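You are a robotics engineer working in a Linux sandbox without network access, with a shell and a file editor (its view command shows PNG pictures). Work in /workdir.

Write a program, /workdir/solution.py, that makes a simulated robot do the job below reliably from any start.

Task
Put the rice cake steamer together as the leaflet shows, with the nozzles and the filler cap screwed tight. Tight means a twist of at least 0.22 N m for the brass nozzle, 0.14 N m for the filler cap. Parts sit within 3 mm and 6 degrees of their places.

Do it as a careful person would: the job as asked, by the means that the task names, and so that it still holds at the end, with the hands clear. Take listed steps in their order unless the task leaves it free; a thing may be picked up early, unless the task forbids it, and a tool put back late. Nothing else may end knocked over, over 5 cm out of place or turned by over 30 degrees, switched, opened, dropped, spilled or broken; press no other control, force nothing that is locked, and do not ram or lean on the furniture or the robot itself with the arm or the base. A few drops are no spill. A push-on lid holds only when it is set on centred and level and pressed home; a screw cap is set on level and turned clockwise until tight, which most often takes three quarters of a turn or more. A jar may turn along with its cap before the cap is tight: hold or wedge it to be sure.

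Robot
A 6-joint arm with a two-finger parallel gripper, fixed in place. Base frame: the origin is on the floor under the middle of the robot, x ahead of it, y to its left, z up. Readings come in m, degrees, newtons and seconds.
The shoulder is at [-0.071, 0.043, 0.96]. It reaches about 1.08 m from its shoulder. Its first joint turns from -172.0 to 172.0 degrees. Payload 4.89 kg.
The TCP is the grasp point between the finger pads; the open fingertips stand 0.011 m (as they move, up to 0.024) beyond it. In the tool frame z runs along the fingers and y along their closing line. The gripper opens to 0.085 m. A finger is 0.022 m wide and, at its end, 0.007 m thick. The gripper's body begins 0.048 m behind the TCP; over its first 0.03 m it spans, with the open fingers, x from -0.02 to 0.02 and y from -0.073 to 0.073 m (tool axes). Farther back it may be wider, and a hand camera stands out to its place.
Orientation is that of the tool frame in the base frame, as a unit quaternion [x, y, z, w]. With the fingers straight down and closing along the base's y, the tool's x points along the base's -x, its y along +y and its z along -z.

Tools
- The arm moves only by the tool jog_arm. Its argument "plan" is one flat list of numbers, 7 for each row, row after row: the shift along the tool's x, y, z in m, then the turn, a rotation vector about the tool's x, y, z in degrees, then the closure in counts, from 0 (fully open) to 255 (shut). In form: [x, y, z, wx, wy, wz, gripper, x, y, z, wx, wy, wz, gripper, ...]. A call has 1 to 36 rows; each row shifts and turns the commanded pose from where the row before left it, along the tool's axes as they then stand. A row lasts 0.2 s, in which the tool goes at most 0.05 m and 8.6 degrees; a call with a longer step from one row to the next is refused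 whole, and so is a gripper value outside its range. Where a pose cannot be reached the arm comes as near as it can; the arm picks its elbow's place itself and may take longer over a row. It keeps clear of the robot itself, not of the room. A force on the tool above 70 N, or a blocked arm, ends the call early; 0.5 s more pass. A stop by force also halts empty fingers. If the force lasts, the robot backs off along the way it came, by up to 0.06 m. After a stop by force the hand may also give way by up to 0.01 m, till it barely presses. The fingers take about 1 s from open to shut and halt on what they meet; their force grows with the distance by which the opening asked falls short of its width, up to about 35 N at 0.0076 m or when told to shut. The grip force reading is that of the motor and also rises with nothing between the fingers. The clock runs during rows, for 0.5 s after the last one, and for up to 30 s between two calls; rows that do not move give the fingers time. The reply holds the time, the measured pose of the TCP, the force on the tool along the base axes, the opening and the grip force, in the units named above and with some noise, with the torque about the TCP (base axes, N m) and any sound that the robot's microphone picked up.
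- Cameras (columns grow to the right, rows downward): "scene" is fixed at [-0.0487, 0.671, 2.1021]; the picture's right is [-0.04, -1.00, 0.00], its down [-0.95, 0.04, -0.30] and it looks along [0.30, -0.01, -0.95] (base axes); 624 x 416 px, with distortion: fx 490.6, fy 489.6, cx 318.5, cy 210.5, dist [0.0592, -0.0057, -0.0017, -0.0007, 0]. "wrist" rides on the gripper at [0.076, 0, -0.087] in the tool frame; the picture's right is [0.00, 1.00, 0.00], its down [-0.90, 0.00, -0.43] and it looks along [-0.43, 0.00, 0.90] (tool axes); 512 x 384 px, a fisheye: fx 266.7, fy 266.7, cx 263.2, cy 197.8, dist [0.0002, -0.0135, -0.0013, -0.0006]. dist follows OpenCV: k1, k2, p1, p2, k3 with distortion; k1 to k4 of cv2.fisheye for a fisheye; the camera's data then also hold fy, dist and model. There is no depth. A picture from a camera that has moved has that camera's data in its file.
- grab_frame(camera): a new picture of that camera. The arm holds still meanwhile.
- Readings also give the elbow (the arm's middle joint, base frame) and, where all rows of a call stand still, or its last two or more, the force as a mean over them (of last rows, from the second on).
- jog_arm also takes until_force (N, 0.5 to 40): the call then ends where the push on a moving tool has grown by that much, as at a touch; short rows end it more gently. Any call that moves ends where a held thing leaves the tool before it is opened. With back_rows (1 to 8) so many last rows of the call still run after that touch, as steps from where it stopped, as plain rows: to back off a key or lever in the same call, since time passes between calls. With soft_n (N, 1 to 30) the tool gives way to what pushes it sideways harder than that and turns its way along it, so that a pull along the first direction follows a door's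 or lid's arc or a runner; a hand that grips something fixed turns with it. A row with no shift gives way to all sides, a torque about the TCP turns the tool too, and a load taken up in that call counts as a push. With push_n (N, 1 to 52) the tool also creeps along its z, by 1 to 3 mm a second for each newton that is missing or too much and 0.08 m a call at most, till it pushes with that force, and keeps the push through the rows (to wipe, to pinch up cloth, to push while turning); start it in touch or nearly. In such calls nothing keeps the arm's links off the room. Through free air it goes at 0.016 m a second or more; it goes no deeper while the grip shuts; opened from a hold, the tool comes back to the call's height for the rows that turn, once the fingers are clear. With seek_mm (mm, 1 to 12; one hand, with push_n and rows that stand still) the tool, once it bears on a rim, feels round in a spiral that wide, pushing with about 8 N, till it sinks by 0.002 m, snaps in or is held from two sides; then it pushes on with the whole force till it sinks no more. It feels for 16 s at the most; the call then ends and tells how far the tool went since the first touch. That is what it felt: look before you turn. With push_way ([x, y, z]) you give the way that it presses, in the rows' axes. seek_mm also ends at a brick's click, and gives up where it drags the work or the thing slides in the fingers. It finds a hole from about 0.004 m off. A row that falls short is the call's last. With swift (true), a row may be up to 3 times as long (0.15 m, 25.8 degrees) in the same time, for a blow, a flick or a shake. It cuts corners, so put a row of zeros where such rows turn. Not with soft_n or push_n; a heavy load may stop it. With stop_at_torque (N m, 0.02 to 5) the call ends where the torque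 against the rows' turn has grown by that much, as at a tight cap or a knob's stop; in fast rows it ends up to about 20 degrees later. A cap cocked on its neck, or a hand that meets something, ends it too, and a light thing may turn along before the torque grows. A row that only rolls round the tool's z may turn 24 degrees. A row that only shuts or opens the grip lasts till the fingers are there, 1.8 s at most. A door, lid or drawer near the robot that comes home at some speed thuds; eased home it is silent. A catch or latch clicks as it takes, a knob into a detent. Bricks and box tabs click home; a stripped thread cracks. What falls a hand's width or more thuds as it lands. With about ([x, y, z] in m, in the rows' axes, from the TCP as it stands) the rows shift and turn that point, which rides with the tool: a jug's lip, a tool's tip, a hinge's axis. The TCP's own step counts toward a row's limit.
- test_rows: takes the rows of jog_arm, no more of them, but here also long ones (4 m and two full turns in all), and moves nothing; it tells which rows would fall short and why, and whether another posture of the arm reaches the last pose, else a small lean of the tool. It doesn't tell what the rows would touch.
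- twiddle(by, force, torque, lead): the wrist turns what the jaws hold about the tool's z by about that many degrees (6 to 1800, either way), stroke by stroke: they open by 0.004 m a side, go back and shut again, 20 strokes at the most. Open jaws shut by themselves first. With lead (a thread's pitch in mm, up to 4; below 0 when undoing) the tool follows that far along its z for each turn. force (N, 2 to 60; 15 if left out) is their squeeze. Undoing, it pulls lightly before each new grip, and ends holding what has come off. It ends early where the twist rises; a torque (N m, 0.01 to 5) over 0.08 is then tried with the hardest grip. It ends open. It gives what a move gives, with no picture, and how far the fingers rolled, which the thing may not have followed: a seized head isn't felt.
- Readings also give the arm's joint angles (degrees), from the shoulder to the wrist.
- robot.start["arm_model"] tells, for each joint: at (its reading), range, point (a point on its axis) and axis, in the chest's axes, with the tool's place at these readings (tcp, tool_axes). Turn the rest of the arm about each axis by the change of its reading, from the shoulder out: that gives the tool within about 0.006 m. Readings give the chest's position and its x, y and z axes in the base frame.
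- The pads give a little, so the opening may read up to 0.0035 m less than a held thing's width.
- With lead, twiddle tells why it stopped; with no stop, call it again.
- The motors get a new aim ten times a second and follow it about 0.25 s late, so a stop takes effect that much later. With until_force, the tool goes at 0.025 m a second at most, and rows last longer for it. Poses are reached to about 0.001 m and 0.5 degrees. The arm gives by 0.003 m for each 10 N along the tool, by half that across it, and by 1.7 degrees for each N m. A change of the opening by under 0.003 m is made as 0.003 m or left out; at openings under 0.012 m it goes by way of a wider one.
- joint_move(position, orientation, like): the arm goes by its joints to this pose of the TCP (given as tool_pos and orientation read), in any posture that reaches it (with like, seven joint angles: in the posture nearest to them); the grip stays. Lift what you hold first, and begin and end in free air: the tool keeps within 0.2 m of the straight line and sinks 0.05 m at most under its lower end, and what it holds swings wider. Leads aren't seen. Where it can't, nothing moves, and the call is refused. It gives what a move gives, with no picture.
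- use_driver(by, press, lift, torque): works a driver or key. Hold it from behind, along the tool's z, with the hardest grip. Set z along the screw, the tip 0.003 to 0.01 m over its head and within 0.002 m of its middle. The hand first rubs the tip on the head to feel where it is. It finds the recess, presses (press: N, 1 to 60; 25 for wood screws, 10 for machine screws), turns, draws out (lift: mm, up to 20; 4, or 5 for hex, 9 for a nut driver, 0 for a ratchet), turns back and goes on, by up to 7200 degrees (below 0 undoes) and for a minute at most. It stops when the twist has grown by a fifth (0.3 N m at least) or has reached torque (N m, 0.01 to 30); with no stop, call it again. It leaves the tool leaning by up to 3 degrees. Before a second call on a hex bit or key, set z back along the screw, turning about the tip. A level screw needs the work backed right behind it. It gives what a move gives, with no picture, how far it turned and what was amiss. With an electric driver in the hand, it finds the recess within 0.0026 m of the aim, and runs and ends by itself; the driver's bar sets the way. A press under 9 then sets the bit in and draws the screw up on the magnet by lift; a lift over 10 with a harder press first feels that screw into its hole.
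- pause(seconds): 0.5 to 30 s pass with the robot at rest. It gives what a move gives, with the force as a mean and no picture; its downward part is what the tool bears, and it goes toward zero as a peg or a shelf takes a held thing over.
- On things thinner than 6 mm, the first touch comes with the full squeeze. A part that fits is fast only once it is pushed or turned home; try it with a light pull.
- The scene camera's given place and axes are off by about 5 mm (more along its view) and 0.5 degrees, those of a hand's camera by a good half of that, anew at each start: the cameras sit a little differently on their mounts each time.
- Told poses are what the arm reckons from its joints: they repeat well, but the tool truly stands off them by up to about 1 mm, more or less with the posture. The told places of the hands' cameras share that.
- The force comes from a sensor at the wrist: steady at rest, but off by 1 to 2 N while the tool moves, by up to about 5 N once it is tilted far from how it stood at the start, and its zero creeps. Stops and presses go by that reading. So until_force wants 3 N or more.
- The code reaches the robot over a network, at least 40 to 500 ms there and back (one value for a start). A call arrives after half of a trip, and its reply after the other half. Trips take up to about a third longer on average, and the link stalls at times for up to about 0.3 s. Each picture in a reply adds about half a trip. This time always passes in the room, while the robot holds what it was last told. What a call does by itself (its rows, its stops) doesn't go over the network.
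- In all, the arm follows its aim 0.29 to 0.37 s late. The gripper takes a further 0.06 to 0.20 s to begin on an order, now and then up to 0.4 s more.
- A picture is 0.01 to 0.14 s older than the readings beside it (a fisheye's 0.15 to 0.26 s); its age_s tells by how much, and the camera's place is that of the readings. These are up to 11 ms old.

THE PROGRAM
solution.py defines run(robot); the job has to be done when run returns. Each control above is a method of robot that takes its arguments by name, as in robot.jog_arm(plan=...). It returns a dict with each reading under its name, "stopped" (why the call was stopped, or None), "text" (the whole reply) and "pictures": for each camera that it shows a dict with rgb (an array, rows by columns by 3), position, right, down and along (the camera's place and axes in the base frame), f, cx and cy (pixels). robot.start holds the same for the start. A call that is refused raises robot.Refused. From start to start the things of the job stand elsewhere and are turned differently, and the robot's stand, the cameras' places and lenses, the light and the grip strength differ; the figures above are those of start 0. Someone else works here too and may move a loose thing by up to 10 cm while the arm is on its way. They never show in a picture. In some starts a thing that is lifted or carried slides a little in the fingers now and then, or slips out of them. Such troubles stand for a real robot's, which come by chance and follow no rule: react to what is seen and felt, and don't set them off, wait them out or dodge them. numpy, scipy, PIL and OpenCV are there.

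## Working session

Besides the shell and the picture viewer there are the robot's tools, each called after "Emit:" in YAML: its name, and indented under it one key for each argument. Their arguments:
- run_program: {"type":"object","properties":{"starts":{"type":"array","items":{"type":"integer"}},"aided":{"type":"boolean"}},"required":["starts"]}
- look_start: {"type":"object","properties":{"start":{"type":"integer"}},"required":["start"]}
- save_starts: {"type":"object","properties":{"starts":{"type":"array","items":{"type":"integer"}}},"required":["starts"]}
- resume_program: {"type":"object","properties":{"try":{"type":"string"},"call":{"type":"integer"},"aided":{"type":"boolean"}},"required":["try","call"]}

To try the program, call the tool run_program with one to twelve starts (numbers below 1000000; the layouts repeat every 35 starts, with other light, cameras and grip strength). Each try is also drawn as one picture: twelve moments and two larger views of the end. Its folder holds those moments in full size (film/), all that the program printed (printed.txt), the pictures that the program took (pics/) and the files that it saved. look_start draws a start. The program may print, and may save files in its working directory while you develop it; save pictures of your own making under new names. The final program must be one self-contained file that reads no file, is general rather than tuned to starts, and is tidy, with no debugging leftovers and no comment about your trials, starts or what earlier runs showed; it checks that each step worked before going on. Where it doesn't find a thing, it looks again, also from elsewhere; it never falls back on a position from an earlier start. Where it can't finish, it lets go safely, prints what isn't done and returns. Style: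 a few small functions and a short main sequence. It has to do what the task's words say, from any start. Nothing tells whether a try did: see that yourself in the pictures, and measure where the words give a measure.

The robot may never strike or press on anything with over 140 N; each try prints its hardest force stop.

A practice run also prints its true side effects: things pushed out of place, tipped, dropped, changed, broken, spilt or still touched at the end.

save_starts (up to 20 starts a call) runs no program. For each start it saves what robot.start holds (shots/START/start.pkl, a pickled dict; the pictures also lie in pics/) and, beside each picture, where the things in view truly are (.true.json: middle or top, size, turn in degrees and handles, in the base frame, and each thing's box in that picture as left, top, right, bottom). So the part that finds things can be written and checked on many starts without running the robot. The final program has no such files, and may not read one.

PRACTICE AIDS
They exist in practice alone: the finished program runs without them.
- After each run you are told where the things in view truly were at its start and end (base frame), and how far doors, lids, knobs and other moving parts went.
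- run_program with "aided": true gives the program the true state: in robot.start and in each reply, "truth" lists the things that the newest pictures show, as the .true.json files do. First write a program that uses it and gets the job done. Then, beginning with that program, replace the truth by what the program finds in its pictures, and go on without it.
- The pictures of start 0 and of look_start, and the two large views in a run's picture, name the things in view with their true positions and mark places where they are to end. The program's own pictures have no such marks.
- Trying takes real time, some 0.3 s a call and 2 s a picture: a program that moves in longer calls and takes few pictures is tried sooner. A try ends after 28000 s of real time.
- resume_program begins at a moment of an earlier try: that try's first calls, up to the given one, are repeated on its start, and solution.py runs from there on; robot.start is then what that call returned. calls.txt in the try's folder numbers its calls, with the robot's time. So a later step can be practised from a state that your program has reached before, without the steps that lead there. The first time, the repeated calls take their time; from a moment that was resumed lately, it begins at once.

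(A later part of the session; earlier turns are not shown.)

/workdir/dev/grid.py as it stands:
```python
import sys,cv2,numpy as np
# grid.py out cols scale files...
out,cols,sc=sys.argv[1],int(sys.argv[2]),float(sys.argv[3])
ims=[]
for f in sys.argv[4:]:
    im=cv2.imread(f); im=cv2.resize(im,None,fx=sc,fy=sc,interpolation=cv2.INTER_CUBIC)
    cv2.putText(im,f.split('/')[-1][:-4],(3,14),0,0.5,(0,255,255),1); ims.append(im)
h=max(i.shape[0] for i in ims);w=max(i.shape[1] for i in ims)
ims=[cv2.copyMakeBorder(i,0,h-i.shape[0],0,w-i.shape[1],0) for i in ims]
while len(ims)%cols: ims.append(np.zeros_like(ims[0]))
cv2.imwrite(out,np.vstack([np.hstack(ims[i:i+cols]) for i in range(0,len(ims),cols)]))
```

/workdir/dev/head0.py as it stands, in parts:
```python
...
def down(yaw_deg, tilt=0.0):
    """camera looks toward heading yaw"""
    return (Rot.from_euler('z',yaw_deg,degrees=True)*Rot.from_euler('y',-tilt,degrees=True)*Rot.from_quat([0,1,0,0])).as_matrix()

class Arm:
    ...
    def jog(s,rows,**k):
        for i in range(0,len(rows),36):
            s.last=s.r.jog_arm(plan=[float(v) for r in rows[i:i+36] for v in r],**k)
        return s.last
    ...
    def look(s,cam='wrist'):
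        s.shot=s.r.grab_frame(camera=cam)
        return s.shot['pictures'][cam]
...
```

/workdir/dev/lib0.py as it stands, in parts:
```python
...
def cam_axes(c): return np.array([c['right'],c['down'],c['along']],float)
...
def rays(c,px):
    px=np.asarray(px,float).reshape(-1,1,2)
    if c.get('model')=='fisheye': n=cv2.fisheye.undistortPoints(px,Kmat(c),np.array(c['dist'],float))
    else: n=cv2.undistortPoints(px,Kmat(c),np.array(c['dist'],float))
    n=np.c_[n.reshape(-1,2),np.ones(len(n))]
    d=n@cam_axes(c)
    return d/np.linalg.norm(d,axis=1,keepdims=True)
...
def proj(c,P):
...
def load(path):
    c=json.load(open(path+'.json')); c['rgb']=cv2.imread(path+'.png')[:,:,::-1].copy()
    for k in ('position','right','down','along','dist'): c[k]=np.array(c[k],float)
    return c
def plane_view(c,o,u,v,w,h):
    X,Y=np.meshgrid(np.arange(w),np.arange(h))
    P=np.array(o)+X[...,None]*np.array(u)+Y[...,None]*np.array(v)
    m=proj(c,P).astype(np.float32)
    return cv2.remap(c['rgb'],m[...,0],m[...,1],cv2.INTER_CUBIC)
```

View /workdir/dev/a.png

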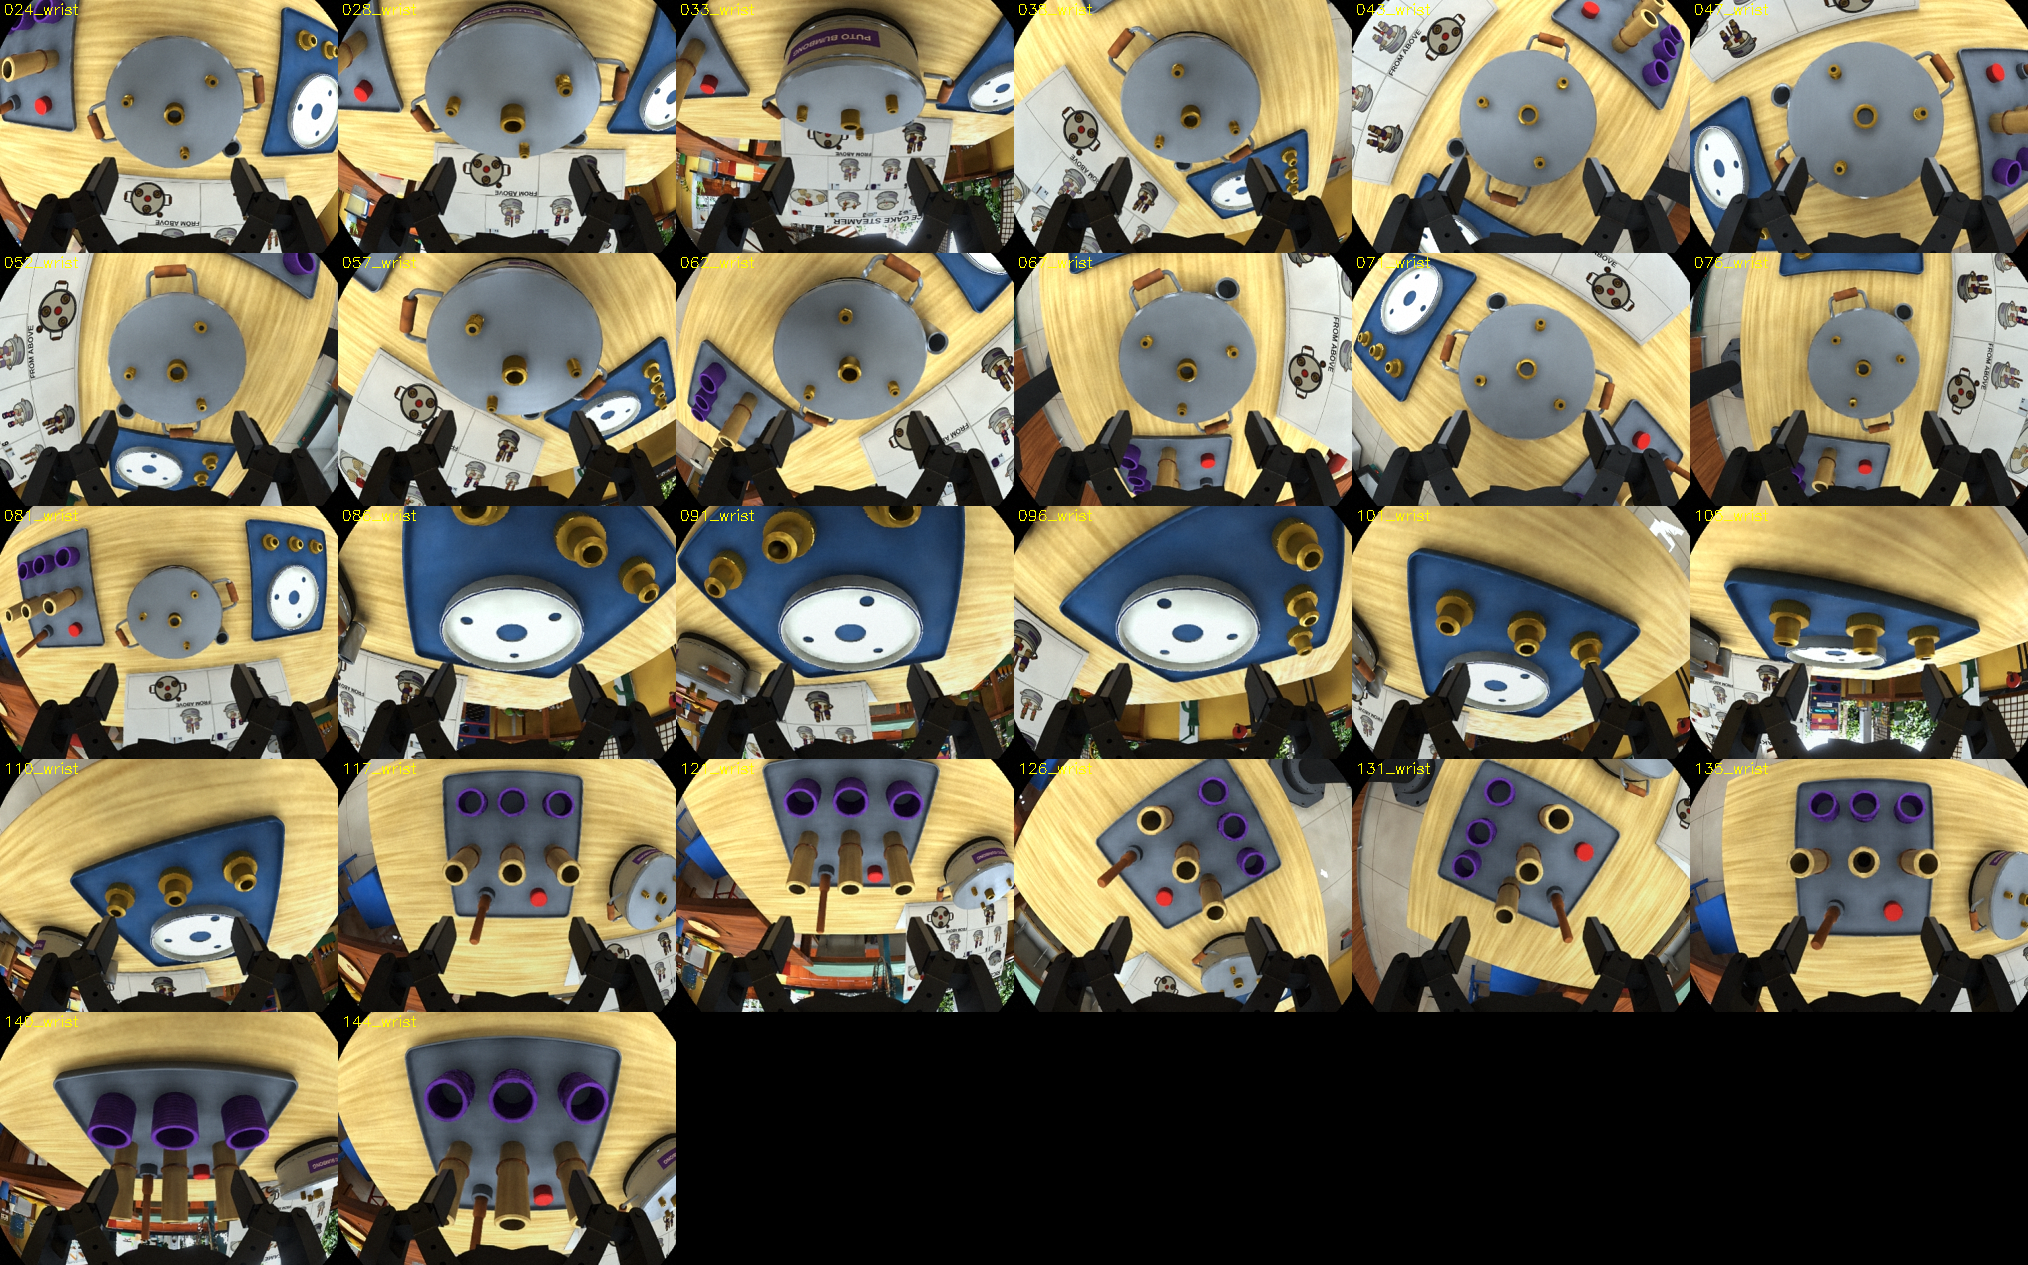

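```bash
cd /workdir; cat > dev/ba.py <<'E'
import sys,glob,pickle;sys.path.insert(0,'dev')
from lib0 import *
from scipy.optimize import least_squares
from scipy.sparse import lil_matrix
fs=sorted(glob.glob('runs/005_start0/pics/*wrist.png'))[1:]
C=[load(f[:-4]) for f in fs]
# ortho images on the table plane, sift there
sift=cv2.SIFT_create(contrastThreshold=0.012)
F=[]
for c in C:
    ks=[];ds=[]
    for kind in (0,1):
        if kind==0: o=np.array([-0.1,1.2,0.742]);u=np.array([0.001,0,0]);v=np.array([0,-0.001,0]);w,h=1000,1000
        else:
            b0=np.array([0.374,1.088,0.74]);b1=np.array([0.678,0.801,0.74]);t0=np.array([0.477,1.196,1.0])
            o=t0;u=(b1-b0)/420;v=(b0-t0)/300;w,h=420,300
        im=cv2.cvtColor(plane_view(c,o,u,v,w,h),cv2.COLOR_RGB2GRAY)
        k,d=sift.detectAndCompute(im,None)
        if not k: continue
        P=np.array([o+q.pt[0]*u+q.pt[1]*v for q in k]); px=proj(c,P)
        ok=(px[:,0]>15)&(px[:,0]<497)&(px[:,1]>8)&(px[:,1]<235)&(np.linalg.norm(P-c['position'],axis=1)<0.4)&(np.array([q.size for q in k])<12)
        ks.append(np.c_[P,px][ok]);ds.append(d[ok])
    F.append((np.vstack(ks),np.vstack(ds)))
print([len(f[0]) for f in F])
M=[]
for i in range(len(C)):
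    for j in range(i):
        if len(F[i][0])<3 or len(F[j][0])<3: continue
        D=np.linalg.norm(F[i][0][:,None,:3]-F[j][0][None,:,:3],axis=2)
        a,b=F[i][1],F[j][1]
        E=np.sqrt(np.maximum((a*a).sum(1)[:,None]+(b*b).sum(1)[None]-2*a@b.T,0))
        E[D>0.02]=1e4
        for q in range(len(a)):
            o=np.argsort(E[q])[:2]
            if E[q,o[0]]<200 and E[q,o[0]]<0.7*E[q,o[1]] and E[:,o[0]].argmin()==q: M.append((i,j,*F[i][0][q,3:],*F[j][0][o[0],3:]))
M=np.array(M);print(len(M))
I,J=M[:,0].astype(int),M[:,1].astype(int)
def loc(c,px): return rays(c,px)@np.linalg.inv(cam_axes(c))
ra=loc(C[0],M[:,2:4]);rb=loc(C[0],M[:,4:6])
A=np.array([cam_axes(c).T for c in C]);Pp=np.array([c['position'] for c in C])
def poses(x):
    Rm=Rot.from_rotvec(x[3:6]/1000).as_matrix()
    e=x[6:].reshape(-1,6) if len(x)>6 else np.zeros((len(C),6))
    return Pp+A@x[:3]/1000+e[:,:3]/1000, Rot.from_rotvec(e[:,3:]/1000).as_matrix()@A@Rm
def res(x,prior=True):
    p,R=poses(x)
    a=np.einsum('nij,nj->ni',R[I],ra);b=np.einsum('nij,nj->ni',R[J],rb)
    n=np.cross(a,b);n/=np.linalg.norm(n,axis=1,keepdims=True)
    r=np.einsum('ni,ni->n',n,p[I]-p[J])*1000
    return np.r_[r/0.3,x[6:]/np.tile([0.7,0.7,0.7,1.5,1.5,1.5],len(C))[:len(x)-6]] if prior else r
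s=least_squares(res,np.zeros(6),loss='soft_l1');s=least_squares(res,s.x,loss='cauchy');print(s.x.round(2),np.median(abs(res(np.zeros(6),0))),np.median(abs(res(s.x,0))))
pickle.dump(s.x,open('dev/mount0.pkl','wb'))
s=least_squares(res,np.r_[s.x,np.zeros(6*len(C))],loss='cauchy',max_nfev=30);print(s.x[:6].round(2),np.median(abs(res(s.x,0))))
np.set_printoptions(suppress=True)
for k,e in enumerate(s.x[6:].reshape(-1,6)): print(fs[k][-13:-10],e.round(2),((I==k)|(J==k)).sum())
p,R=poses(s.x)
pickle.dump({f[-13:-10]:(p[k],R[k]) for k,f in enumerate(fs)},open('dev/ba0.pkl','wb'))
E
time python3 dev/ba.py
```

```text
[1329, 1031, 1188, 1712, 1637, 1520, 1822, 1267, 1580, 1749, 1548, 1971, 895, 751, 638, 674, 769, 770, 993, 1374, 1226, 1314, 1321, 1448, 983, 1271]
8808
[ 4.1000e-01 -1.7820e+01  1.9799e+02  3.6035e+02  9.7100e+01 -4.5131e+02] 60.73701913313167 18.494562793673996
[ 2.4000e-01 -1.9170e+01  1.9901e+02  3.6051e+02  9.6480e+01 -4.5016e+02] 10.373277971683262
024 [ 0.14  0.16 -4.15 -0.    0.31 -0.36] 672
028 [-4.73 -5.76  4.07  0.22 -0.3   0.18] 430
033 [ 0.73  0.6  -2.5   0.37 -0.22 -0.1 ] 396
038 [-0.21  1.27 -3.24  0.13  0.03  0.13] 1007
043 [-1.    1.6  -3.04 -0.17  0.03  0.21] 1554
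047 [-3.67 -0.4  25.96 -0.22 -0.08 -0.13] 1119
052 [-1.06  1.11 -2.84  0.16 -0.35  0.05] 1196
057 [  4.72 -10.22   8.71  -0.36   0.18   0.05] 591
062 [-9.66  1.21 13.88 -0.03  0.27 -0.08] 713
067 [ 0.23  0.53 -3.88  0.07  0.03 -0.04] 1105
071 [ 0.66 -0.64 -3.8  -0.37  0.64  0.3 ] 1296
076 [  7.82   2.12 -20.97   0.21  -0.18   0.21] 1292
081 [ 0.38  0.65 -1.91  0.14  0.19 -0.27] 585
086 [-1.45  0.32  0.04  0.03 -0.24  0.28] 169
091 [ 3.2  -4.16 -0.07 -0.15  0.16 -0.2 ] 172
096 [-1.33  1.91 -0.29  0.09 -0.05 -0.03] 174
101 [ 1.36  1.33  1.71 -0.11  0.09  0.12] 240
105 [-0.63 -1.53 -1.23  0.01 -0.05  0.01] 126
110 [ 0.38  1.23 -0.31  0.19  0.01  0.13] 266
117 [-0.47  0.43 -1.58 -0.34  0.1  -0.55] 853
121 [-0.05  1.5  -1.23 -0.24  0.3   0.02] 694
126 [ 0.05 -0.16 -3.32  0.05  0.04  0.03] 386
131 [-0.29  0.43 -3.05  0.13 -0.54 -0.46] 479
135 [-2.04 -7.74  2.6   0.26 -0.59 -0.19] 774
140 [ 6.59  9.84  0.37  0.02 -0.03 -0.15] 496
144 [-0.17  0.63  3.8  -0.8   0.3  -0.18] 831
real	0m42.979s
user	1m12.821s
sys	0m3.964s
```

```bash
cd /workdir; sed -i 's/px=np.asarray(px,float).reshape(-1,1,2)/px=np.array(px,float).reshape(-1,1,2).copy()/' dev/lib0.py; time python3 dev/ba.py
```

```text
[1329, 1031, 1188, 1712, 1637, 1520, 1822, 1267, 1580, 1749, 1548, 1971, 895, 751, 638, 674, 769, 770, 993, 1374, 1226, 1314, 1321, 1448, 983, 1271]
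8808
[ 0.59 -0.53 -2.27 -2.9  -6.77 -4.6 ] 1.7222011745376136 0.46505805870087313
[  0.36 -17.99 198.47  -2.48   7.88 -13.58] 8.849848800179787e-05
024 [-0.38 -1.25 -0.94 -0.    0.   -0.  ] 672
028 [-17.68 -20.91  27.66   0.     0.     0.  ] 430
033 [ 0.83 -0.09  0.41  0.   -0.   -0.  ] 396
038 [ 0.06 -0.02 -0.16 -0.   -0.    0.  ] 1007
043 [ 0.11  0.78  0.61  0.   -0.   -0.  ] 1554
047 [-2.76 -0.44 29.62 -0.    0.    0.  ] 1119
052 [-0.35  0.07  0.38  0.    0.    0.  ] 1196
057 [  0.21 -27.06  30.83  -0.    -0.    -0.  ] 591
062 [-10.37   0.39  16.96   0.     0.     0.  ] 713
067 [-0.46  0.37 -0.68  0.    0.    0.  ] 1105
071 [ 0.68 -0.18 -0.15 -0.   -0.    0.  ] 1296
076 [  6.01  -5.35 -49.49   0.    -0.    -0.  ] 1292
081 [ 25.85  21.52 -94.16   0.     0.     0.  ] 585
086 [ 219.37 -186.94   83.62    0.      0.     -0.  ] 169
091 [ 223.88 -191.41   83.55   -0.     -0.     -0.  ] 172
096 [ 212.28 -185.81   83.96    0.      0.      0.  ] 174
101 [ 295.03 -112.62  100.27   -0.     -0.     -0.  ] 240
105 [ 289.38 -126.75   89.66   -0.     -0.     -0.  ] 126
110 [299.34 -98.26  85.57  -0.    -0.    -0.  ] 266
117 [-158.5   251.97  -41.66   -0.     -0.      0.  ] 853
121 [-134.97  273.88  -34.95   -0.      0.      0.  ] 694
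126 [-157.16  251.2   -43.41   -0.     -0.     -0.  ] 386
131 [-158.6   252.78  -43.14   -0.     -0.      0.  ] 479
135 [-169.75  240.54  -21.27   -0.     -0.      0.  ] 774
140 [-115.67  293.25   67.49   -0.      0.      0.  ] 496
144 [-127.92  281.47   63.32   -0.     -0.      0.  ] 831
real	0m41.816s
user	1m10.963s
sys	0m3.944s
```

```bash
cd /workdir; python3 - <<'E'
s=open('dev/ba.py').read()
s=s.replace("""    n=np.cross(a,b);n/=np.linalg.norm(n,axis=1,keepdims=True)
    r=np.einsum('ni,ni->n',n,p[I]-p[J])*1000
""","""    t=p[I]-p[J];t/=np.linalg.norm(t,axis=1,keepdims=True)
    r=np.einsum('ni,ni->n',np.cross(a,b),t)/np.sqrt((np.cross(t,a)**2).sum(1)+(np.cross(t,b)**2).sum(1))*266
""")
open('dev/ba.py','w').write(s)
E
time python3 dev/ba.py
```

```text
[1329, 1031, 1188, 1712, 1637, 1520, 1822, 1267, 1580, 1749, 1548, 1971, 895, 751, 638, 674, 769, 770, 993, 1374, 1226, 1314, 1321, 1448, 983, 1271]
8808
[ 0.55 -0.52 -2.28 -2.88 -6.68 -4.63] 1.012799242789757 0.2735205955397115
[ 0.62 -0.1  -2.45 -2.21 -6.72 -4.69] 0.24144334071451895
024 [-0.52 -0.39 -0.04  1.02 -1.79 -0.14] 672
028 [-0.38 -0.12 -0.67  0.38 -2.58 -0.19] 430
033 [ 0.19  0.19 -0.19 -1.25 -1.64  0.3 ] 396
038 [ 0.21 -0.13 -0.28  0.22  0.13  0.  ] 1007
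043 [-0.12 -0.29  0.32  0.59 -0.89 -0.19] 1554
047 [-0.22  0.22  0.05  0.2  -0.47 -0.88] 1119
052 [ 0.18 -0.2  -0.06 -0.04  0.27 -0.66] 1196
057 [ 0.16 -0.15 -0.39  0.34 -0.4   0.47] 591
062 [-0.02  0.15 -0.01 -1.02  0.32  0.14] 713
067 [ 0.03 -0.2  -0.19  0.38  0.2   1.01] 1105
071 [ 0.06 -0.18 -0.01  0.48 -0.03 -0.71] 1296
076 [ 0.03 -0.04 -0.28  0.22 -0.1   0.97] 1292
081 [ 0.33  0.61 -0.11 -0.42 -0.16 -1.14] 585
086 [ 0.14 -0.38 -0.17  0.96 -0.05 -0.29] 169
091 [-0.21  0.23 -0.07 -0.84  0.27 -0.53] 172
096 [ 0.04  0.23 -0.03 -0.14  0.82 -0.59] 174
101 [-0.31  0.21  0.49  0.16  0.48  0.03] 240
105 [-0.24 -0.06  0.56  0.56 -0.52 -0.06] 126
110 [ 0.   -0.07  0.28 -0.87  0.1   1.91] 266
117 [-0.02  0.04  0.18  0.19  0.25  0.06] 853
121 [ 0.33 -0.28  0.25  0.57  0.19  0.38] 694
126 [ 0.28  0.56  0.03 -1.04  1.12  0.25] 386
131 [-0.36  0.21  0.1  -0.04 -0.46  0.42] 479
135 [-0.09 -0.13 -0.1   0.15 -0.17 -0.78] 774
140 [ 0.23  0.04  0.38 -0.59 -0.23  0.33] 496
144 [ 0.06  0.22  0.05 -0.02  0.82 -0.37] 831
real	0m35.524s
user	1m3.608s
sys	0m0.985s
```

```bash
cd /workdir; cat > dev/meas.py <<'E'
import sys,glob,pickle;sys.path.insert(0,'dev')
from lib0 import *
BA=pickle.load(open('dev/ba0.pkl','rb'))
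def cam(k):
    c=load(f'runs/005_start0/pics/{k}_wrist'); p,R=BA[k]
    c['position']=p;c['right'],c['down'],c['along']=R.T
    return c
def side(c,xy,z0,z1,half,s=8):
    d=np.r_[np.array(xy)-c['position'][:2],0];d/=np.linalg.norm(d);u=np.array([d[1],-d[0],0])
    im=plane_view(c,np.r_[xy,z1]-u*half,u/1000/s,np.array([0,0,-1/1000/s]),int(2*half*1000*s),int((z1-z0)*1000*s))[:,:,::-1].copy()
    for z in np.arange(np.ceil(z0*100)/100,z1,0.01):
        y=int((z1-z)*1000*s);cv2.line(im,(0,y),(12,y),(0,255,0));cv2.putText(im,'%d'%round(z*1000),(12,y+4),0,0.4,(0,255,0))
    for x in np.arange(-0.05,0.051,0.01):
        X=int((x+half)*1000*s);cv2.line(im,(X,0),(X,12 if abs(x)>1e-6 else 25),(0,255,0))
    return im
def top(c,xy,z,half,s=4):
    im=plane_view(c,np.r_[xy[0]-half,xy[1]+half,z],np.array([1/1000/s,0,0]),np.array([0,-1/1000/s,0]),int(2*half*1000*s),int(2*half*1000*s))
    return im[:,:,::-1].copy()
def hcat(ims):
    h=max(i.shape[0] for i in ims)
    return np.hstack([cv2.copyMakeBorder(i,0,h-i.shape[0],0,2,0) for i in ims])
def vcat(ims):
    w=max(i.shape[1] for i in ims)
    return np.vstack([cv2.copyMakeBorder(i,0,2,0,w-i.shape[1],0) for i in ims])
E
python3 - <<'E'
import sys;sys.path.insert(0,'dev')
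from meas import *
r1=hcat([side(cam('105'),(0.163,0.871),0.735,0.79,0.028),side(cam('033'),(0.463,0.773),0.80,0.855,0.028),side(cam('140'),(0.56,0.463),0.73,0.80,0.03,6),side(cam('140'),(0.652,0.617),0.735,0.79,0.028)])
r2=hcat([side(cam('140'),(0.624,0.522),0.73,0.88,0.03,5),side(cam('121'),(0.624,0.522),0.73,0.88,0.03,5),side(cam('144'),(0.72,0.543),0.73,0.89,0.03,5),top(cam('071'),(0.463,0.773),0.816,0.13,3)])
cv2.imwrite('dev/a.png',vcat([r1,r2]))
E
```

```text
(no output)
```

View /workdir/dev/a.png

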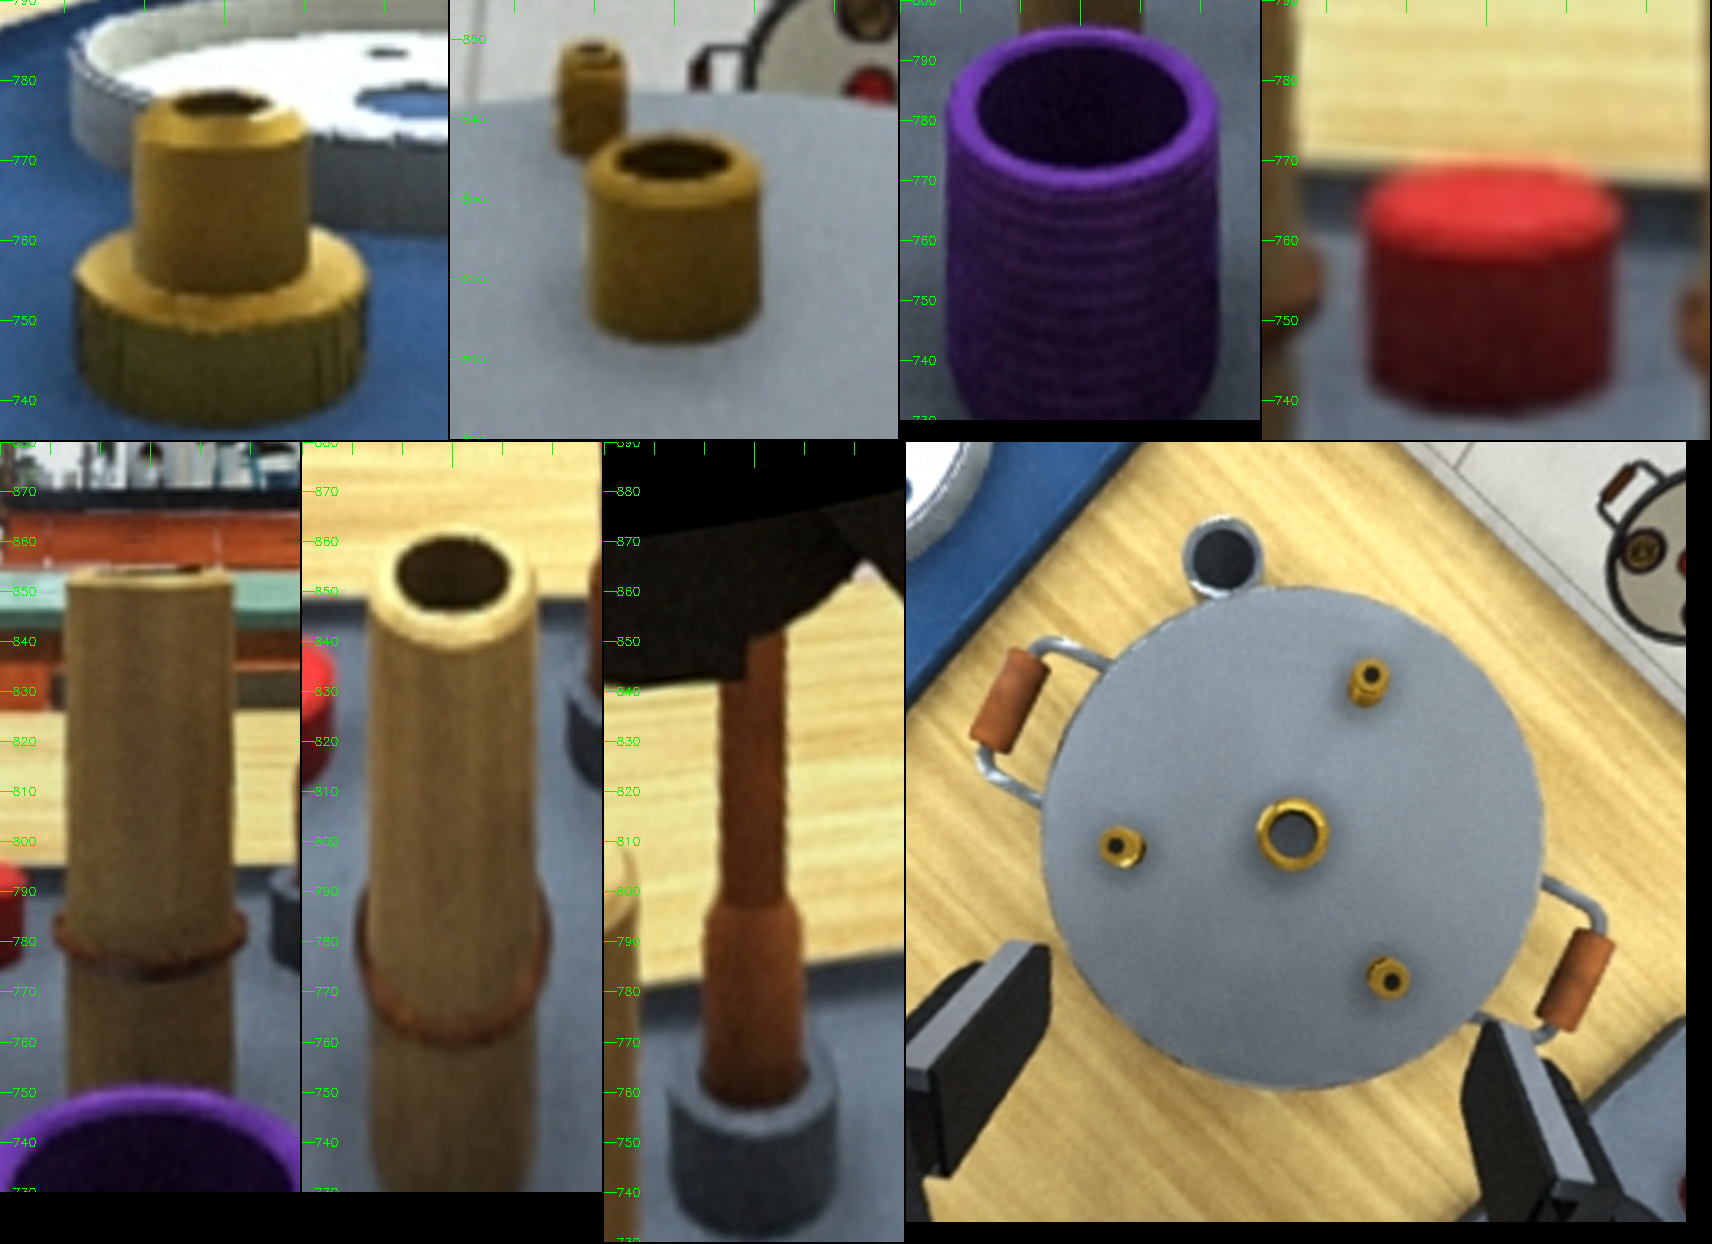

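```bash
cd /workdir; cat dev/head0.py > solution.py; cat >> solution.py <<'E'
def run(robot):
    a=Arm(robot)
    def st(t): print(t,np.round((a.p-P0)*1000,1),np.round(np.degrees(Rot.from_matrix(a.R@R0.T).as_rotvec()),1),a.last['force'][2],a.last['opening'],a.last['gripper_force'],a.last['stopped'])
    P0=np.array([0.36,0.70,0.9]);R0=down(200,-20)
    a.go([0.3,0.6,1.0],down(120,0))
    a.go(P0,R0); st('moved')
    for ax in range(3):
        for i in range(10):
            d=R0.T@np.eye(3)[ax]*0.00025
            a.jog([[*d,0,0,0,0]]); st('t%d %.2f'%(ax,0.25*(i+1)))
    for i in range(8):
        d=R0.T@np.eye(3)[0]*0.15
        a.jog([[0,0,0,*d,0]]); st('rx %.2f'%(0.15*(i+1)))
    P0=np.array([0.33,0.75,0.80]);R0=down(140,0)
    a.go(P0+[0,0,0.1],R0)
    for g in (0,60,100,120,140,160,180,200,220,235,255):
        a.grip=g; a.jog([[0]*6+[g]]); a.jog([[0]*6+[g]]*2); st('g%d'%g); a.look()
    for g in (255,180,120):
        a.grip=g; a.jog([[0]*6+[g]]);a.go(P0-[0,0,0.025],R0)
        a.jog([[0,0,0.002,0,0,0,g]]*15,until_force=4); st('touch'); print(a.last['text'] if g==255 else '')
        a.last=robot.pause(seconds=0.5); st('pause')
        a.jog([[0,0,0.002,0,0,0,g]]);st('+2')
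        a.jog([[0,0,0.002,0,0,0,g]]);st('+2')
        a.go(P0,R0)
E
cat > dev/geo.py <<'E'
import sys;sys.path.insert(0,'dev')
from meas import *
from scipy.optimize import least_squares
from scipy.ndimage import map_coordinates, gaussian_filter
CC={}
def get(k):
    if k not in CC:
        c=cam(k); c['g']=gaussian_filter(c['rgb'].astype(float),(0.6,0.6,0)); CC[k]=c
    return CC[k]
def fitc(keys,x0,arc='all',rng=(4,3,2,2),free=(0,1,2,3),n=48,sign=0):
    x=np.array(x0,float);A=np.linspace(0,2*np.pi,n,endpoint=False)
    ring=lambda x,a:np.c_[x[0]+x[3]*np.cos(a),x[1]+x[3]*np.sin(a),x[2]+0*a]
    for R in rng:
        obs=[]
        for k in keys:
            c=get(k);v=c['position'][:2]-x[:2];f=np.cos(A-np.arctan2(v[1],v[0]))
            a=A[f>0.2] if arc=='near' else A[f<-0.2] if arc=='far' else A
            p=proj(c,ring(x,a));t=proj(c,ring(x,a+0.01))-p;nn=np.c_[t[:,1],-t[:,0]];nn/=np.linalg.norm(nn,axis=1,keepdims=True)
            nn*=np.sign(((p-proj(c,x[:3]))*nn).sum(1))[:,None]
            s=np.arange(-R,R+.01,0.1);q=p[:,None]+s[None,:,None]*nn[:,None]
            col=np.stack([map_coordinates(c['g'][...,j],[q[...,1],q[...,0]],order=3) for j in range(3)],-1)
            d=np.gradient(col,axis=1);g=np.linalg.norm(d,axis=2)
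            if sign: g=g*(np.sign(d.sum(2))==sign)
            i=g.argmax(1);ok=(i>0)&(i<len(s)-1)&(g.max(1)>0.6)&(p[:,1]<240)
            obs.append((c,a[ok],nn[ok],(p+s[i][:,None]*nn)[ok]))
        def res(y):
            xx=x.copy();xx[list(free)]+=y/1000
            return np.concatenate([((proj(c,ring(xx,a))-e)*nn).sum(1) for c,a,nn,e in obs if len(a)])
        s=least_squares(res,np.zeros(len(free)),loss='cauchy',f_scale=0.3);x[list(free)]+=s.x/1000
    return x,np.median(abs(s.fun)),len(s.fun)
if __name__=='__main__':
    np.set_printoptions(suppress=True,precision=2)
    def go(name,*a,**k):
        x,m,n=fitc(*a,**k);print(name,x*1000,round(m,2),n);return x
    B=['024','028','038','043','047','052','057','062','067','071','076']
    t=go('top',B,[0.463,0.773,0.818,0.084],n=120)
    nk=go('neck bore',B,[0.463,0.773,0.836,0.0075],sign=1)
    for a in (64,184,304):
        x=go('stud bore',B,[nk[0]+0.056*np.cos(np.radians(a)),nk[1]+0.056*np.sin(np.radians(a)),0.833,0.0025],sign=1,rng=(3,2,2,2));d=x[:2]-nk[:2];print('  ',np.linalg.norm(d)*1000,np.degrees(np.arctan2(d[1],d[0])))
        go('stud foot',B+['033'],[x[0],x[1],0.818,0.006],arc='near',free=(2,3),rng=(2,2))
    go('neck foot',B+['033'],[nk[0],nk[1],0.818,0.011],arc='near',free=(2,3),rng=(2,2))
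    x=go('holder bore',['047','062','067','071','076'],[0.4385,0.866,0.81,0.011],sign=1);d=x[:2]-nk[:2];print('  ',np.linalg.norm(d)*1000,np.degrees(np.arctan2(d[1],d[0])))
    x=go('holder out',['047','062','067','071','076'],[*x[:3],0.0138],rng=(1.5,1.5));d=x[:2]-nk[:2];print('  ',np.linalg.norm(d)*1000,np.degrees(np.arctan2(d[1],d[0])))
    D=['086','091','096','081','024']
    dc=go('dish centre',D,[0.248,0.969,0.746,0.016],arc='near')
    go('dish centre far',D,[0.248,0.969,0.746,0.016],arc='far')
    dc=go('dish centre all',D,[0.248,0.969,0.746,0.016])
    for a in (74,194,314):
        x=go('hole',D,[dc[0]+0.056*np.cos(np.radians(a)),dc[1]+0.056*np.sin(np.radians(a)),0.745,0.007]);d=x[:2]-dc[:2];print('  ',np.linalg.norm(d)*1000,np.degrees(np.arctan2(d[1],d[0])))
    go('dish rim far',D,[*dc[:2],0.76,0.0805],arc='far',n=120,free=(2,3))
    go('dish foot near',D,[*dc[:2],0.744,0.079],arc='near',n=120,free=(2,3))
    T=['117','121','126','131','135','144']
    x=go('tube bore',T,[0.624,0.522,0.854,0.0118],sign=1)
    x=go('sleeve bore',T+['140'],[0.56,0.463,0.784,0.0178],rng=(2,2,2))
    x=go('sleeve out',T+['140'],[0.56,0.463,0.783,0.022],rng=(2,2,2))
    x=go('cap',T,[0.652,0.617,0.765,0.016],rng=(2,2,2))
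    x=go('noz bore',['086','091','096','101','110'],[0.163,0.871,0.776,0.006],sign=1)
    x=go('noz sh',['086','091','096','101','110'],[0.163,0.871,0.756,0.018],rng=(2,2,2))
    r1=hcat([top(cam('091'),(0.248,0.969),0.745,0.09,4),side(cam('091'),(0.248+0.08*0.866,0.969-0.04),0.735,0.775,0.03,8),side(cam('047'),(0.4385,0.866),0.74,0.83,0.03,6)])
    cv2.imwrite('dev/a.png',r1)
E
python3 dev/geo.py
```

```text
top [461.58 771.16 814.93  84.78] 0.31 1007
neck bore [461.67 771.18 835.79   7.34] 0.2 509
stud bore [485.56 819.56 834.14   2.46] 0.1 528
   53.9602214363438 63.71669423882255
stud foot [485.56 819.56 818.79   5.75] 0.22 244
stud bore [407.9  767.63 834.23   2.47] 0.2 432
   53.89241280764434 -176.22139545320226
stud foot [407.9  767.63 818.6    5.52] 0.39 212
stud bore [491.66 726.27 834.32   2.53] 0.2 479
   54.00062664021491 -56.26914151314157
stud foot [491.66 726.27 818.72   5.48] 0.39 220
neck foot [461.67 771.18 818.35  10.88] 0.19 243
holder bore [437.43 870.08 804.22  10.96] 0.1 235
   101.8336591728438 103.76843297280907
holder out [437.48 869.97 805.79  14.29] 0.2 210
   101.70967073698996 103.76024685794873
dish centre [248.6  969.57 747.07  18.04] 0.19 105
dish centre far [248.65 969.45 747.14  17.63] 0.19 105
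dish centre all [248.67 969.52 746.9   17.88] 0.19 240
hole [ 263.7  1021.46  746.97    6.46] 0.2 240
   54.06664711078242 73.85907964604232
hole [196.1  956.81 746.91   6.79] 0.19 240
   54.087945728485955 -166.39953799896958
hole [286.   930.58 746.92   6.75] 0.2 240
   53.9502686238131 -46.21219667181015
dish rim far [248.67 969.52 760.76  77.66] 0.29 150
dish foot near [248.67 969.52 744.59  80.45] 0.2 252
tube bore [623.76 522.33 854.14  11.6 ] 0.2 240
sleeve bore [560.16 463.02 783.13  17.74] 0.28 327
sleeve out [560.3  463.   784.27  21.94] 0.21 325
cap [651.87 616.45 763.91  15.8 ] 0.19 220
noz bore [162.66 871.82 776.25   6.29] 0.29 240
noz sh [162.86 871.82 755.84  18.09] 0.39 211
```

Emit:
run_program:
  starts: [0]
  aided: true

```text
start 0: the program ran to its end; ended at 92 s after 95 calls; force stops 0; side effects: none; picture: runs/006_start0/film.png
truly, at the start (base frame, m): steamer boiler middle [0.463, 0.773, 0.788], turned -26.0 degrees; drip dish middle [0.248, 0.969, 0.752], turned -16.0 degrees; bamboo tube middle [0.575, 0.575, 0.799], turned -47.0 degrees; rattan sleeve middle [0.511, 0.515, 0.764], turned -47.0 degrees; bamboo tube middle [0.624, 0.522, 0.799], turned -7.0 degrees; rattan sleeve middle [0.56, 0.463, 0.764], turned -47.0 degrees; bamboo tube middle [0.673, 0.469, 0.799], turned 33.0 degrees; rattan sleeve middle [0.602, 0.415, 0.764], turned 51.0 degrees; push stick middle [0.72, 0.543, 0.813], turned -47.0 degrees; brass nozzle middle [0.11, 0.917, 0.76], turned -41.0 degrees; brass nozzle middle [0.163, 0.871, 0.76], turned -41.0 degrees; brass nozzle middle [0.215, 0.825, 0.76], turned -41.0 degrees; filler cap middle [0.652, 0.617, 0.755], turned -47.0 degrees
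truly, at the end (base frame, m): steamer boiler middle [0.462, 0.773, 0.788], turned -27.0 degrees; drip dish middle [0.248, 0.969, 0.752], turned -16.0 degrees; bamboo tube middle [0.575, 0.575, 0.799], turned -47.0 degrees; bamboo tube middle [0.624, 0.522, 0.799], turned -7.0 degrees; rattan sleeve middle [0.56, 0.463, 0.764], turned -47.0 degrees; bamboo tube middle [0.673, 0.469, 0.799], turned 33.0 degrees; rattan sleeve middle [0.602, 0.415, 0.764], turned 51.0 degrees; push stick middle [0.72, 0.543, 0.813], turned -47.0 degrees; brass nozzle middle [0.11, 0.917, 0.76], turned -41.0 degrees; brass nozzle middle [0.163, 0.871, 0.76], turned -41.0 degrees; brass nozzle middle [0.215, 0.825, 0.76], turned -41.0 degrees; filler cap middle [0.652, 0.617, 0.755], turned -47.0 degrees; drip dish tray middle [0.222, 0.939, 0.747], turned -41.0 degrees; leaflet middle [0.597, 1.004, 0.873], turned -44.0 degrees; bamboo tube tray middle [0.62, 0.519, 0.752], turned -47.0 degrees
067 0.0 None
g255 [ -0.4  -0.2 100.7] [-0.1  0.1  0.2] -0.1 0.0 27.9 None
go [0.33  0.75  0.775] err [-0.1  0.3 -0.2] [ 0.33  0.24 -0.24] None [60.4, 54.0, 0.0, 65.5, 119.7, 89.6, -79.3] []
touch [ -0.1   0.  -35.6] [ 0.3  0.2 -0.2] 0.6 0.0 28.8 stopped in row 7: the force on the tool changed by as much as was asked; the commanded pose now lies on the row's line, as far along as the tool got
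time_s: 73.2
tool_pos: [0.3299, 0.75, 0.7644]
orientation: [0.939, -0.344, -0.003, -0.002]
force: [-0.5, 0.4, 0.6]
wrist_torque: [-0.06, -0.06, 0.03]
opening: 0.0
gripper_force: 28.8
joint angles: [60.4, 54.8, 0.0, 65.8, 120.7, 89.7, -79.3]
elbow: [0.2251, 0.3048, 1.2051]
joints allow a turn about the tool's z of: [250.0, -90.0]
chest position: [0.0001, -0.0001, 0.96]
chest axes: [[1.0, 0.0, 0.0], [0.0, 1.0, 0.0], [0.0, 0.0, 1.0]]
stopped in row 7: the force on the tool changed by as much as was asked; the commanded pose now lies on the row's line, as far along as the tool got
pause [ -0.1   0.1 -35.6] [ 0.3  0.2 -0.2] 0.4 0.0 28.5 None
+2 [ -0.1   0.1 -35.6] [ 0.4  0.1 -0.3] 4.2 0.0 28.4 None
+2 [ -0.1   0.1 -35.6] [ 0.4  0.1 -0.3] 7.9 0.0 27.9 None
go [0.33 0.75 0.8 ] err [ 0.   0.1 -4.2] [-0.22  0.08  0.23] None [60.5, 52.7, 0.0, 64.4, 116.9, 90.0, -79.7] []
go [0.33  0.75  0.775] err [ 0.2  0.3 -0.4] [ 0.03 -0.25 -0.24] None [60.6, 54.1, 0.0, 65.3, 119.6, 90.2, -79.2] []
touch [  0.1  -0.1 -31.7] [ 0.2 -0.4 -0.2] 0.4 0.0248 0.0 stopped in row 6: the force on the tool changed by as much as was asked; the commanded pose now lies on the row's line, as far along as the tool got

pause [  0.1  -0.1 -31.7] [ 0.2 -0.4 -0.2] 0.4 0.0248 0.0 None
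+2 [ -0.1  -0.2 -32.5] [ 0.4 -0.5 -0.2] 3.6 0.0248 0.0 None
+2 [  0.   0. -33.] [ 0.7 -0.6 -0.2] 5.7 0.0248 0.1 None
go [0.33 0.75 0.8 ] err [ 0.1  1.  -1.9] [-0.61  0.34  0.23] None [60.6, 52.9, 0.0, 63.6, 115.8, 90.0, -79.7] []
go [0.33  0.75  0.775] err [0.8 0.6 3.4] [ 0.68 -0.49  0.12] None [60.6, 53.7, 0.0, 65.8, 120.2, 90.2, -79.6] []
touch [  1.    0.8 -21.6] [ 0.7 -0.4  0.1] 2.5 0.0451 0.1 stopped in row 2: the force on the tool changed by as much as was asked; the commanded pose now lies on the row's line, as far along as the tool got

pause [  0.6   0.5 -21.1] [0.3 0.  0.1] 3.1 0.0448 0.0 None
+2 [  0.7   0.6 -21.4] [ 0.7 -0.1  0. ] 6.1 0.0448 0.0 None
+2 [  0.7   0.7 -21.7] [ 0.8 -0.3  0. ] 7.9 0.0448 0.0 None
go [0.33 0.75 0.8 ] err [-0.7 -0.1 -4.5] [-0.65  0.24  0.01] None [60.6, 52.9, 0.0, 64.1, 116.4, 90.1, -79.4] []
```

```bash
cd /workdir; head -53 runs/006_start0/printed.txt | cut -c1-100;  P=runs/006_start0/pics; python3 dev/grid.py dev/b.png 3 1.2 $(ls $P/*wrist.png | sed -n '2p;5p;6p;8p;10p;12p')
```

```text
go [0.3 0.6 1. ] err [ 0.7  0.6 -0.4] [-0.04  0.16  0.25] None [56.2, 21.8, 0.0, 84.9, 106.6, 89.9, 
go [0.36 0.7  0.9 ] err [ 0.6 -0.7  0.2] [-0.09 -0.24 -0.03] None [60.8, 37.5, 0.0, 82.5, 135.4, 103
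moved [ 0.6 -0.7  0.2] [-0.1 -0.2 -0. ] -0.1 0.0851 0.0 None
t0 0.25 [ 0.5 -0.9  0.4] [-0.1 -0.2 -0.3] 0.0 0.0851 0.0 None
t0 0.50 [ 0.5 -0.9  0.3] [-0.1 -0.2 -0.3] 0.1 0.0851 0.0 None
t0 0.75 [ 0.4 -0.9  0.3] [-0.1 -0.2 -0.3] 0.0 0.0851 0.0 None
t0 1.00 [ 1.5 -1.   0.3] [-0.1 -0.2 -0.3] -0.3 0.0851 0.0 None
t0 1.25 [ 1.5 -1.   0.4] [-0.1 -0.2 -0.3] -0.2 0.0851 0.1 None
t0 1.50 [ 1.5 -1.   0.3] [-0.1 -0.2 -0.3] 0.0 0.0851 0.0 None
t0 1.75 [ 1.5 -1.   0.3] [-0.1 -0.2 -0.3] 0.0 0.0851 0.0 None
t0 2.00 [ 2.4 -1.1  0.5] [-0.1 -0.2 -0.3] 0.1 0.0851 0.1 None
t0 2.25 [ 2.4 -1.1  0.5] [-0.1 -0.2 -0.3] -0.1 0.0851 0.1 None
t0 2.50 [ 2.4 -1.1  0.5] [-0.1 -0.2 -0.3] 0.0 0.0851 0.0 None
t1 0.25 [ 2.4 -1.1  0.5] [-0.1 -0.2 -0.3] 0.0 0.0851 0.0 None
t1 0.50 [ 2.4 -1.1  0.5] [-0.1 -0.2 -0.3] 0.0 0.0851 0.0 None
t1 0.75 [2.3 0.  0.2] [-0.1 -0.2 -0.3] 0.3 0.0851 0.1 None
t1 1.00 [2.3 0.  0.3] [-0.1 -0.2 -0.3] 0.3 0.0851 0.1 None
t1 1.25 [2.3 0.  0.3] [-0.1 -0.2 -0.3] 0.4 0.0851 0.0 None
t1 1.50 [2.3 0.  0.3] [-0.1 -0.2 -0.3] 0.4 0.0851 0.0 None
t1 1.75 [2.4 0.9 0.4] [-0.1 -0.2 -0.3] -0.2 0.0851 0.1 None
t1 2.00 [2.4 0.9 0.4] [-0.1 -0.2 -0.3] 0.1 0.0851 0.1 None
t1 2.25 [2.4 1.  0.4] [-0.1 -0.2 -0.3] -0.1 0.0851 0.0 None
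t1 2.50 [2.4 0.9 0.4] [-0.1 -0.2 -0.3] -0.1 0.0851 0.1 None
t2 0.25 [2.4 1.  0.4] [-0.1 -0.2 -0.3] 0.1 0.0851 0.1 None
t2 0.50 [2.4 0.9 0.4] [-0.1 -0.2 -0.3] 0.0 0.0851 0.1 None
t2 0.75 [2.4 1.  0.4] [-0.1 -0.2 -0.3] 0.4 0.0851 0.0 None
t2 1.00 [2.4 0.9 1.5] [-0.1 -0.2 -0.3] 0.2 0.0851 0.1 None
t2 1.25 [2.4 0.9 1.5] [-0.1 -0.2 -0.3] 0.1 0.0851 0.1 None
t2 1.50 [2.4 0.9 1.5] [-0.1 -0.2 -0.3] 0.3 0.0851 0.0 None
t2 1.75 [2.4 0.9 1.5] [-0.1 -0.2 -0.3] -0.1 0.0851 0.0 None
t2 2.00 [2.6 1.1 2.4] [-0.1 -0.2 -0.3] 0.4 0.0851 0.1 None
t2 2.25 [2.6 1.1 2.3] [-0.1 -0.2 -0.3] 0.4 0.0851 0.0 None
t2 2.50 [2.6 1.1 2.4] [-0.1 -0.2 -0.3] 0.4 0.0851 0.2 None
rx 0.15 [2.6 1.1 2.3] [-0.1 -0.2 -0.3] 0.2 0.0851 0.1 None
rx 0.30 [2.6 1.1 2.3] [-0.1 -0.2 -0.3] 0.3 0.0851 0.1 None
rx 0.45 [3.5 1.9 2.5] [ 0.5 -0.2 -0.3] 0.1 0.0851 0.1 None
rx 0.60 [3.4 1.9 2.5] [ 0.5 -0.2 -0.3] 0.2 0.0851 0.1 None
rx 0.75 [3.4 1.9 2.5] [ 0.5 -0.2 -0.3] 0.4 0.0851 0.1 None
rx 0.90 [3.4 1.8 2.6] [ 1.  -0.3 -0.3] 0.2 0.0851 0.0 None
rx 1.05 [3.4 1.8 2.5] [ 1.  -0.3 -0.3] 0.2 0.0851 0.2 None
rx 1.20 [3.4 1.8 2.5] [ 1.  -0.3 -0.3] 0.3 0.0851 0.1 None
go [0.33 0.75 0.9 ] err [-0.5 -0.1  0.8] [-0.07  0.15  0.12] None [60.5, 46.7, 0.0, 59.4, 106.0, 89.
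g0 [ -0.4  -0.2 100.7] [-0.1  0.1  0.2] -0.1 0.0851 0.0 None
g60 [ -0.4  -0.2 100.7] [-0.1  0.1  0.2] -0.3 0.0653 0.1 None
g100 [ -0.4  -0.2 100.7] [-0.1  0.1  0.2] 0.1 0.0525 0.1 None
g120 [ -0.4  -0.2 100.7] [-0.1  0.1  0.2] 0.1 0.0451 0.0 None
g140 [ -0.4  -0.2 100.7] [-0.1  0.1  0.2] 0.3 0.0384 0.1 None
g160 [ -0.4  -0.2 100.7] [-0.1  0.1  0.2] 0.0 0.0312 0.0 None
g180 [ -0.4  -0.2 100.7] [-0.1  0.1  0.2] 0.0 0.0253 0.1 None
g200 [ -0.4  -0.2 100.7] [-0.1  0.1  0.2] 0.1 0.0184 0.1 None
g220 [ -0.4  -0.2 100.7] [-0.1  0.1  0.2] 0.1 0.0112 0.2 None
g235 [ -0.4  -0.2 100.7] [-0.1  0.1  0.2] 0.1 0.0067 0.0 None
g255 [ -0.4  -0.2 100.7] [-0.1  0.1  0.2] -0.1 0.0 27.9 None
```

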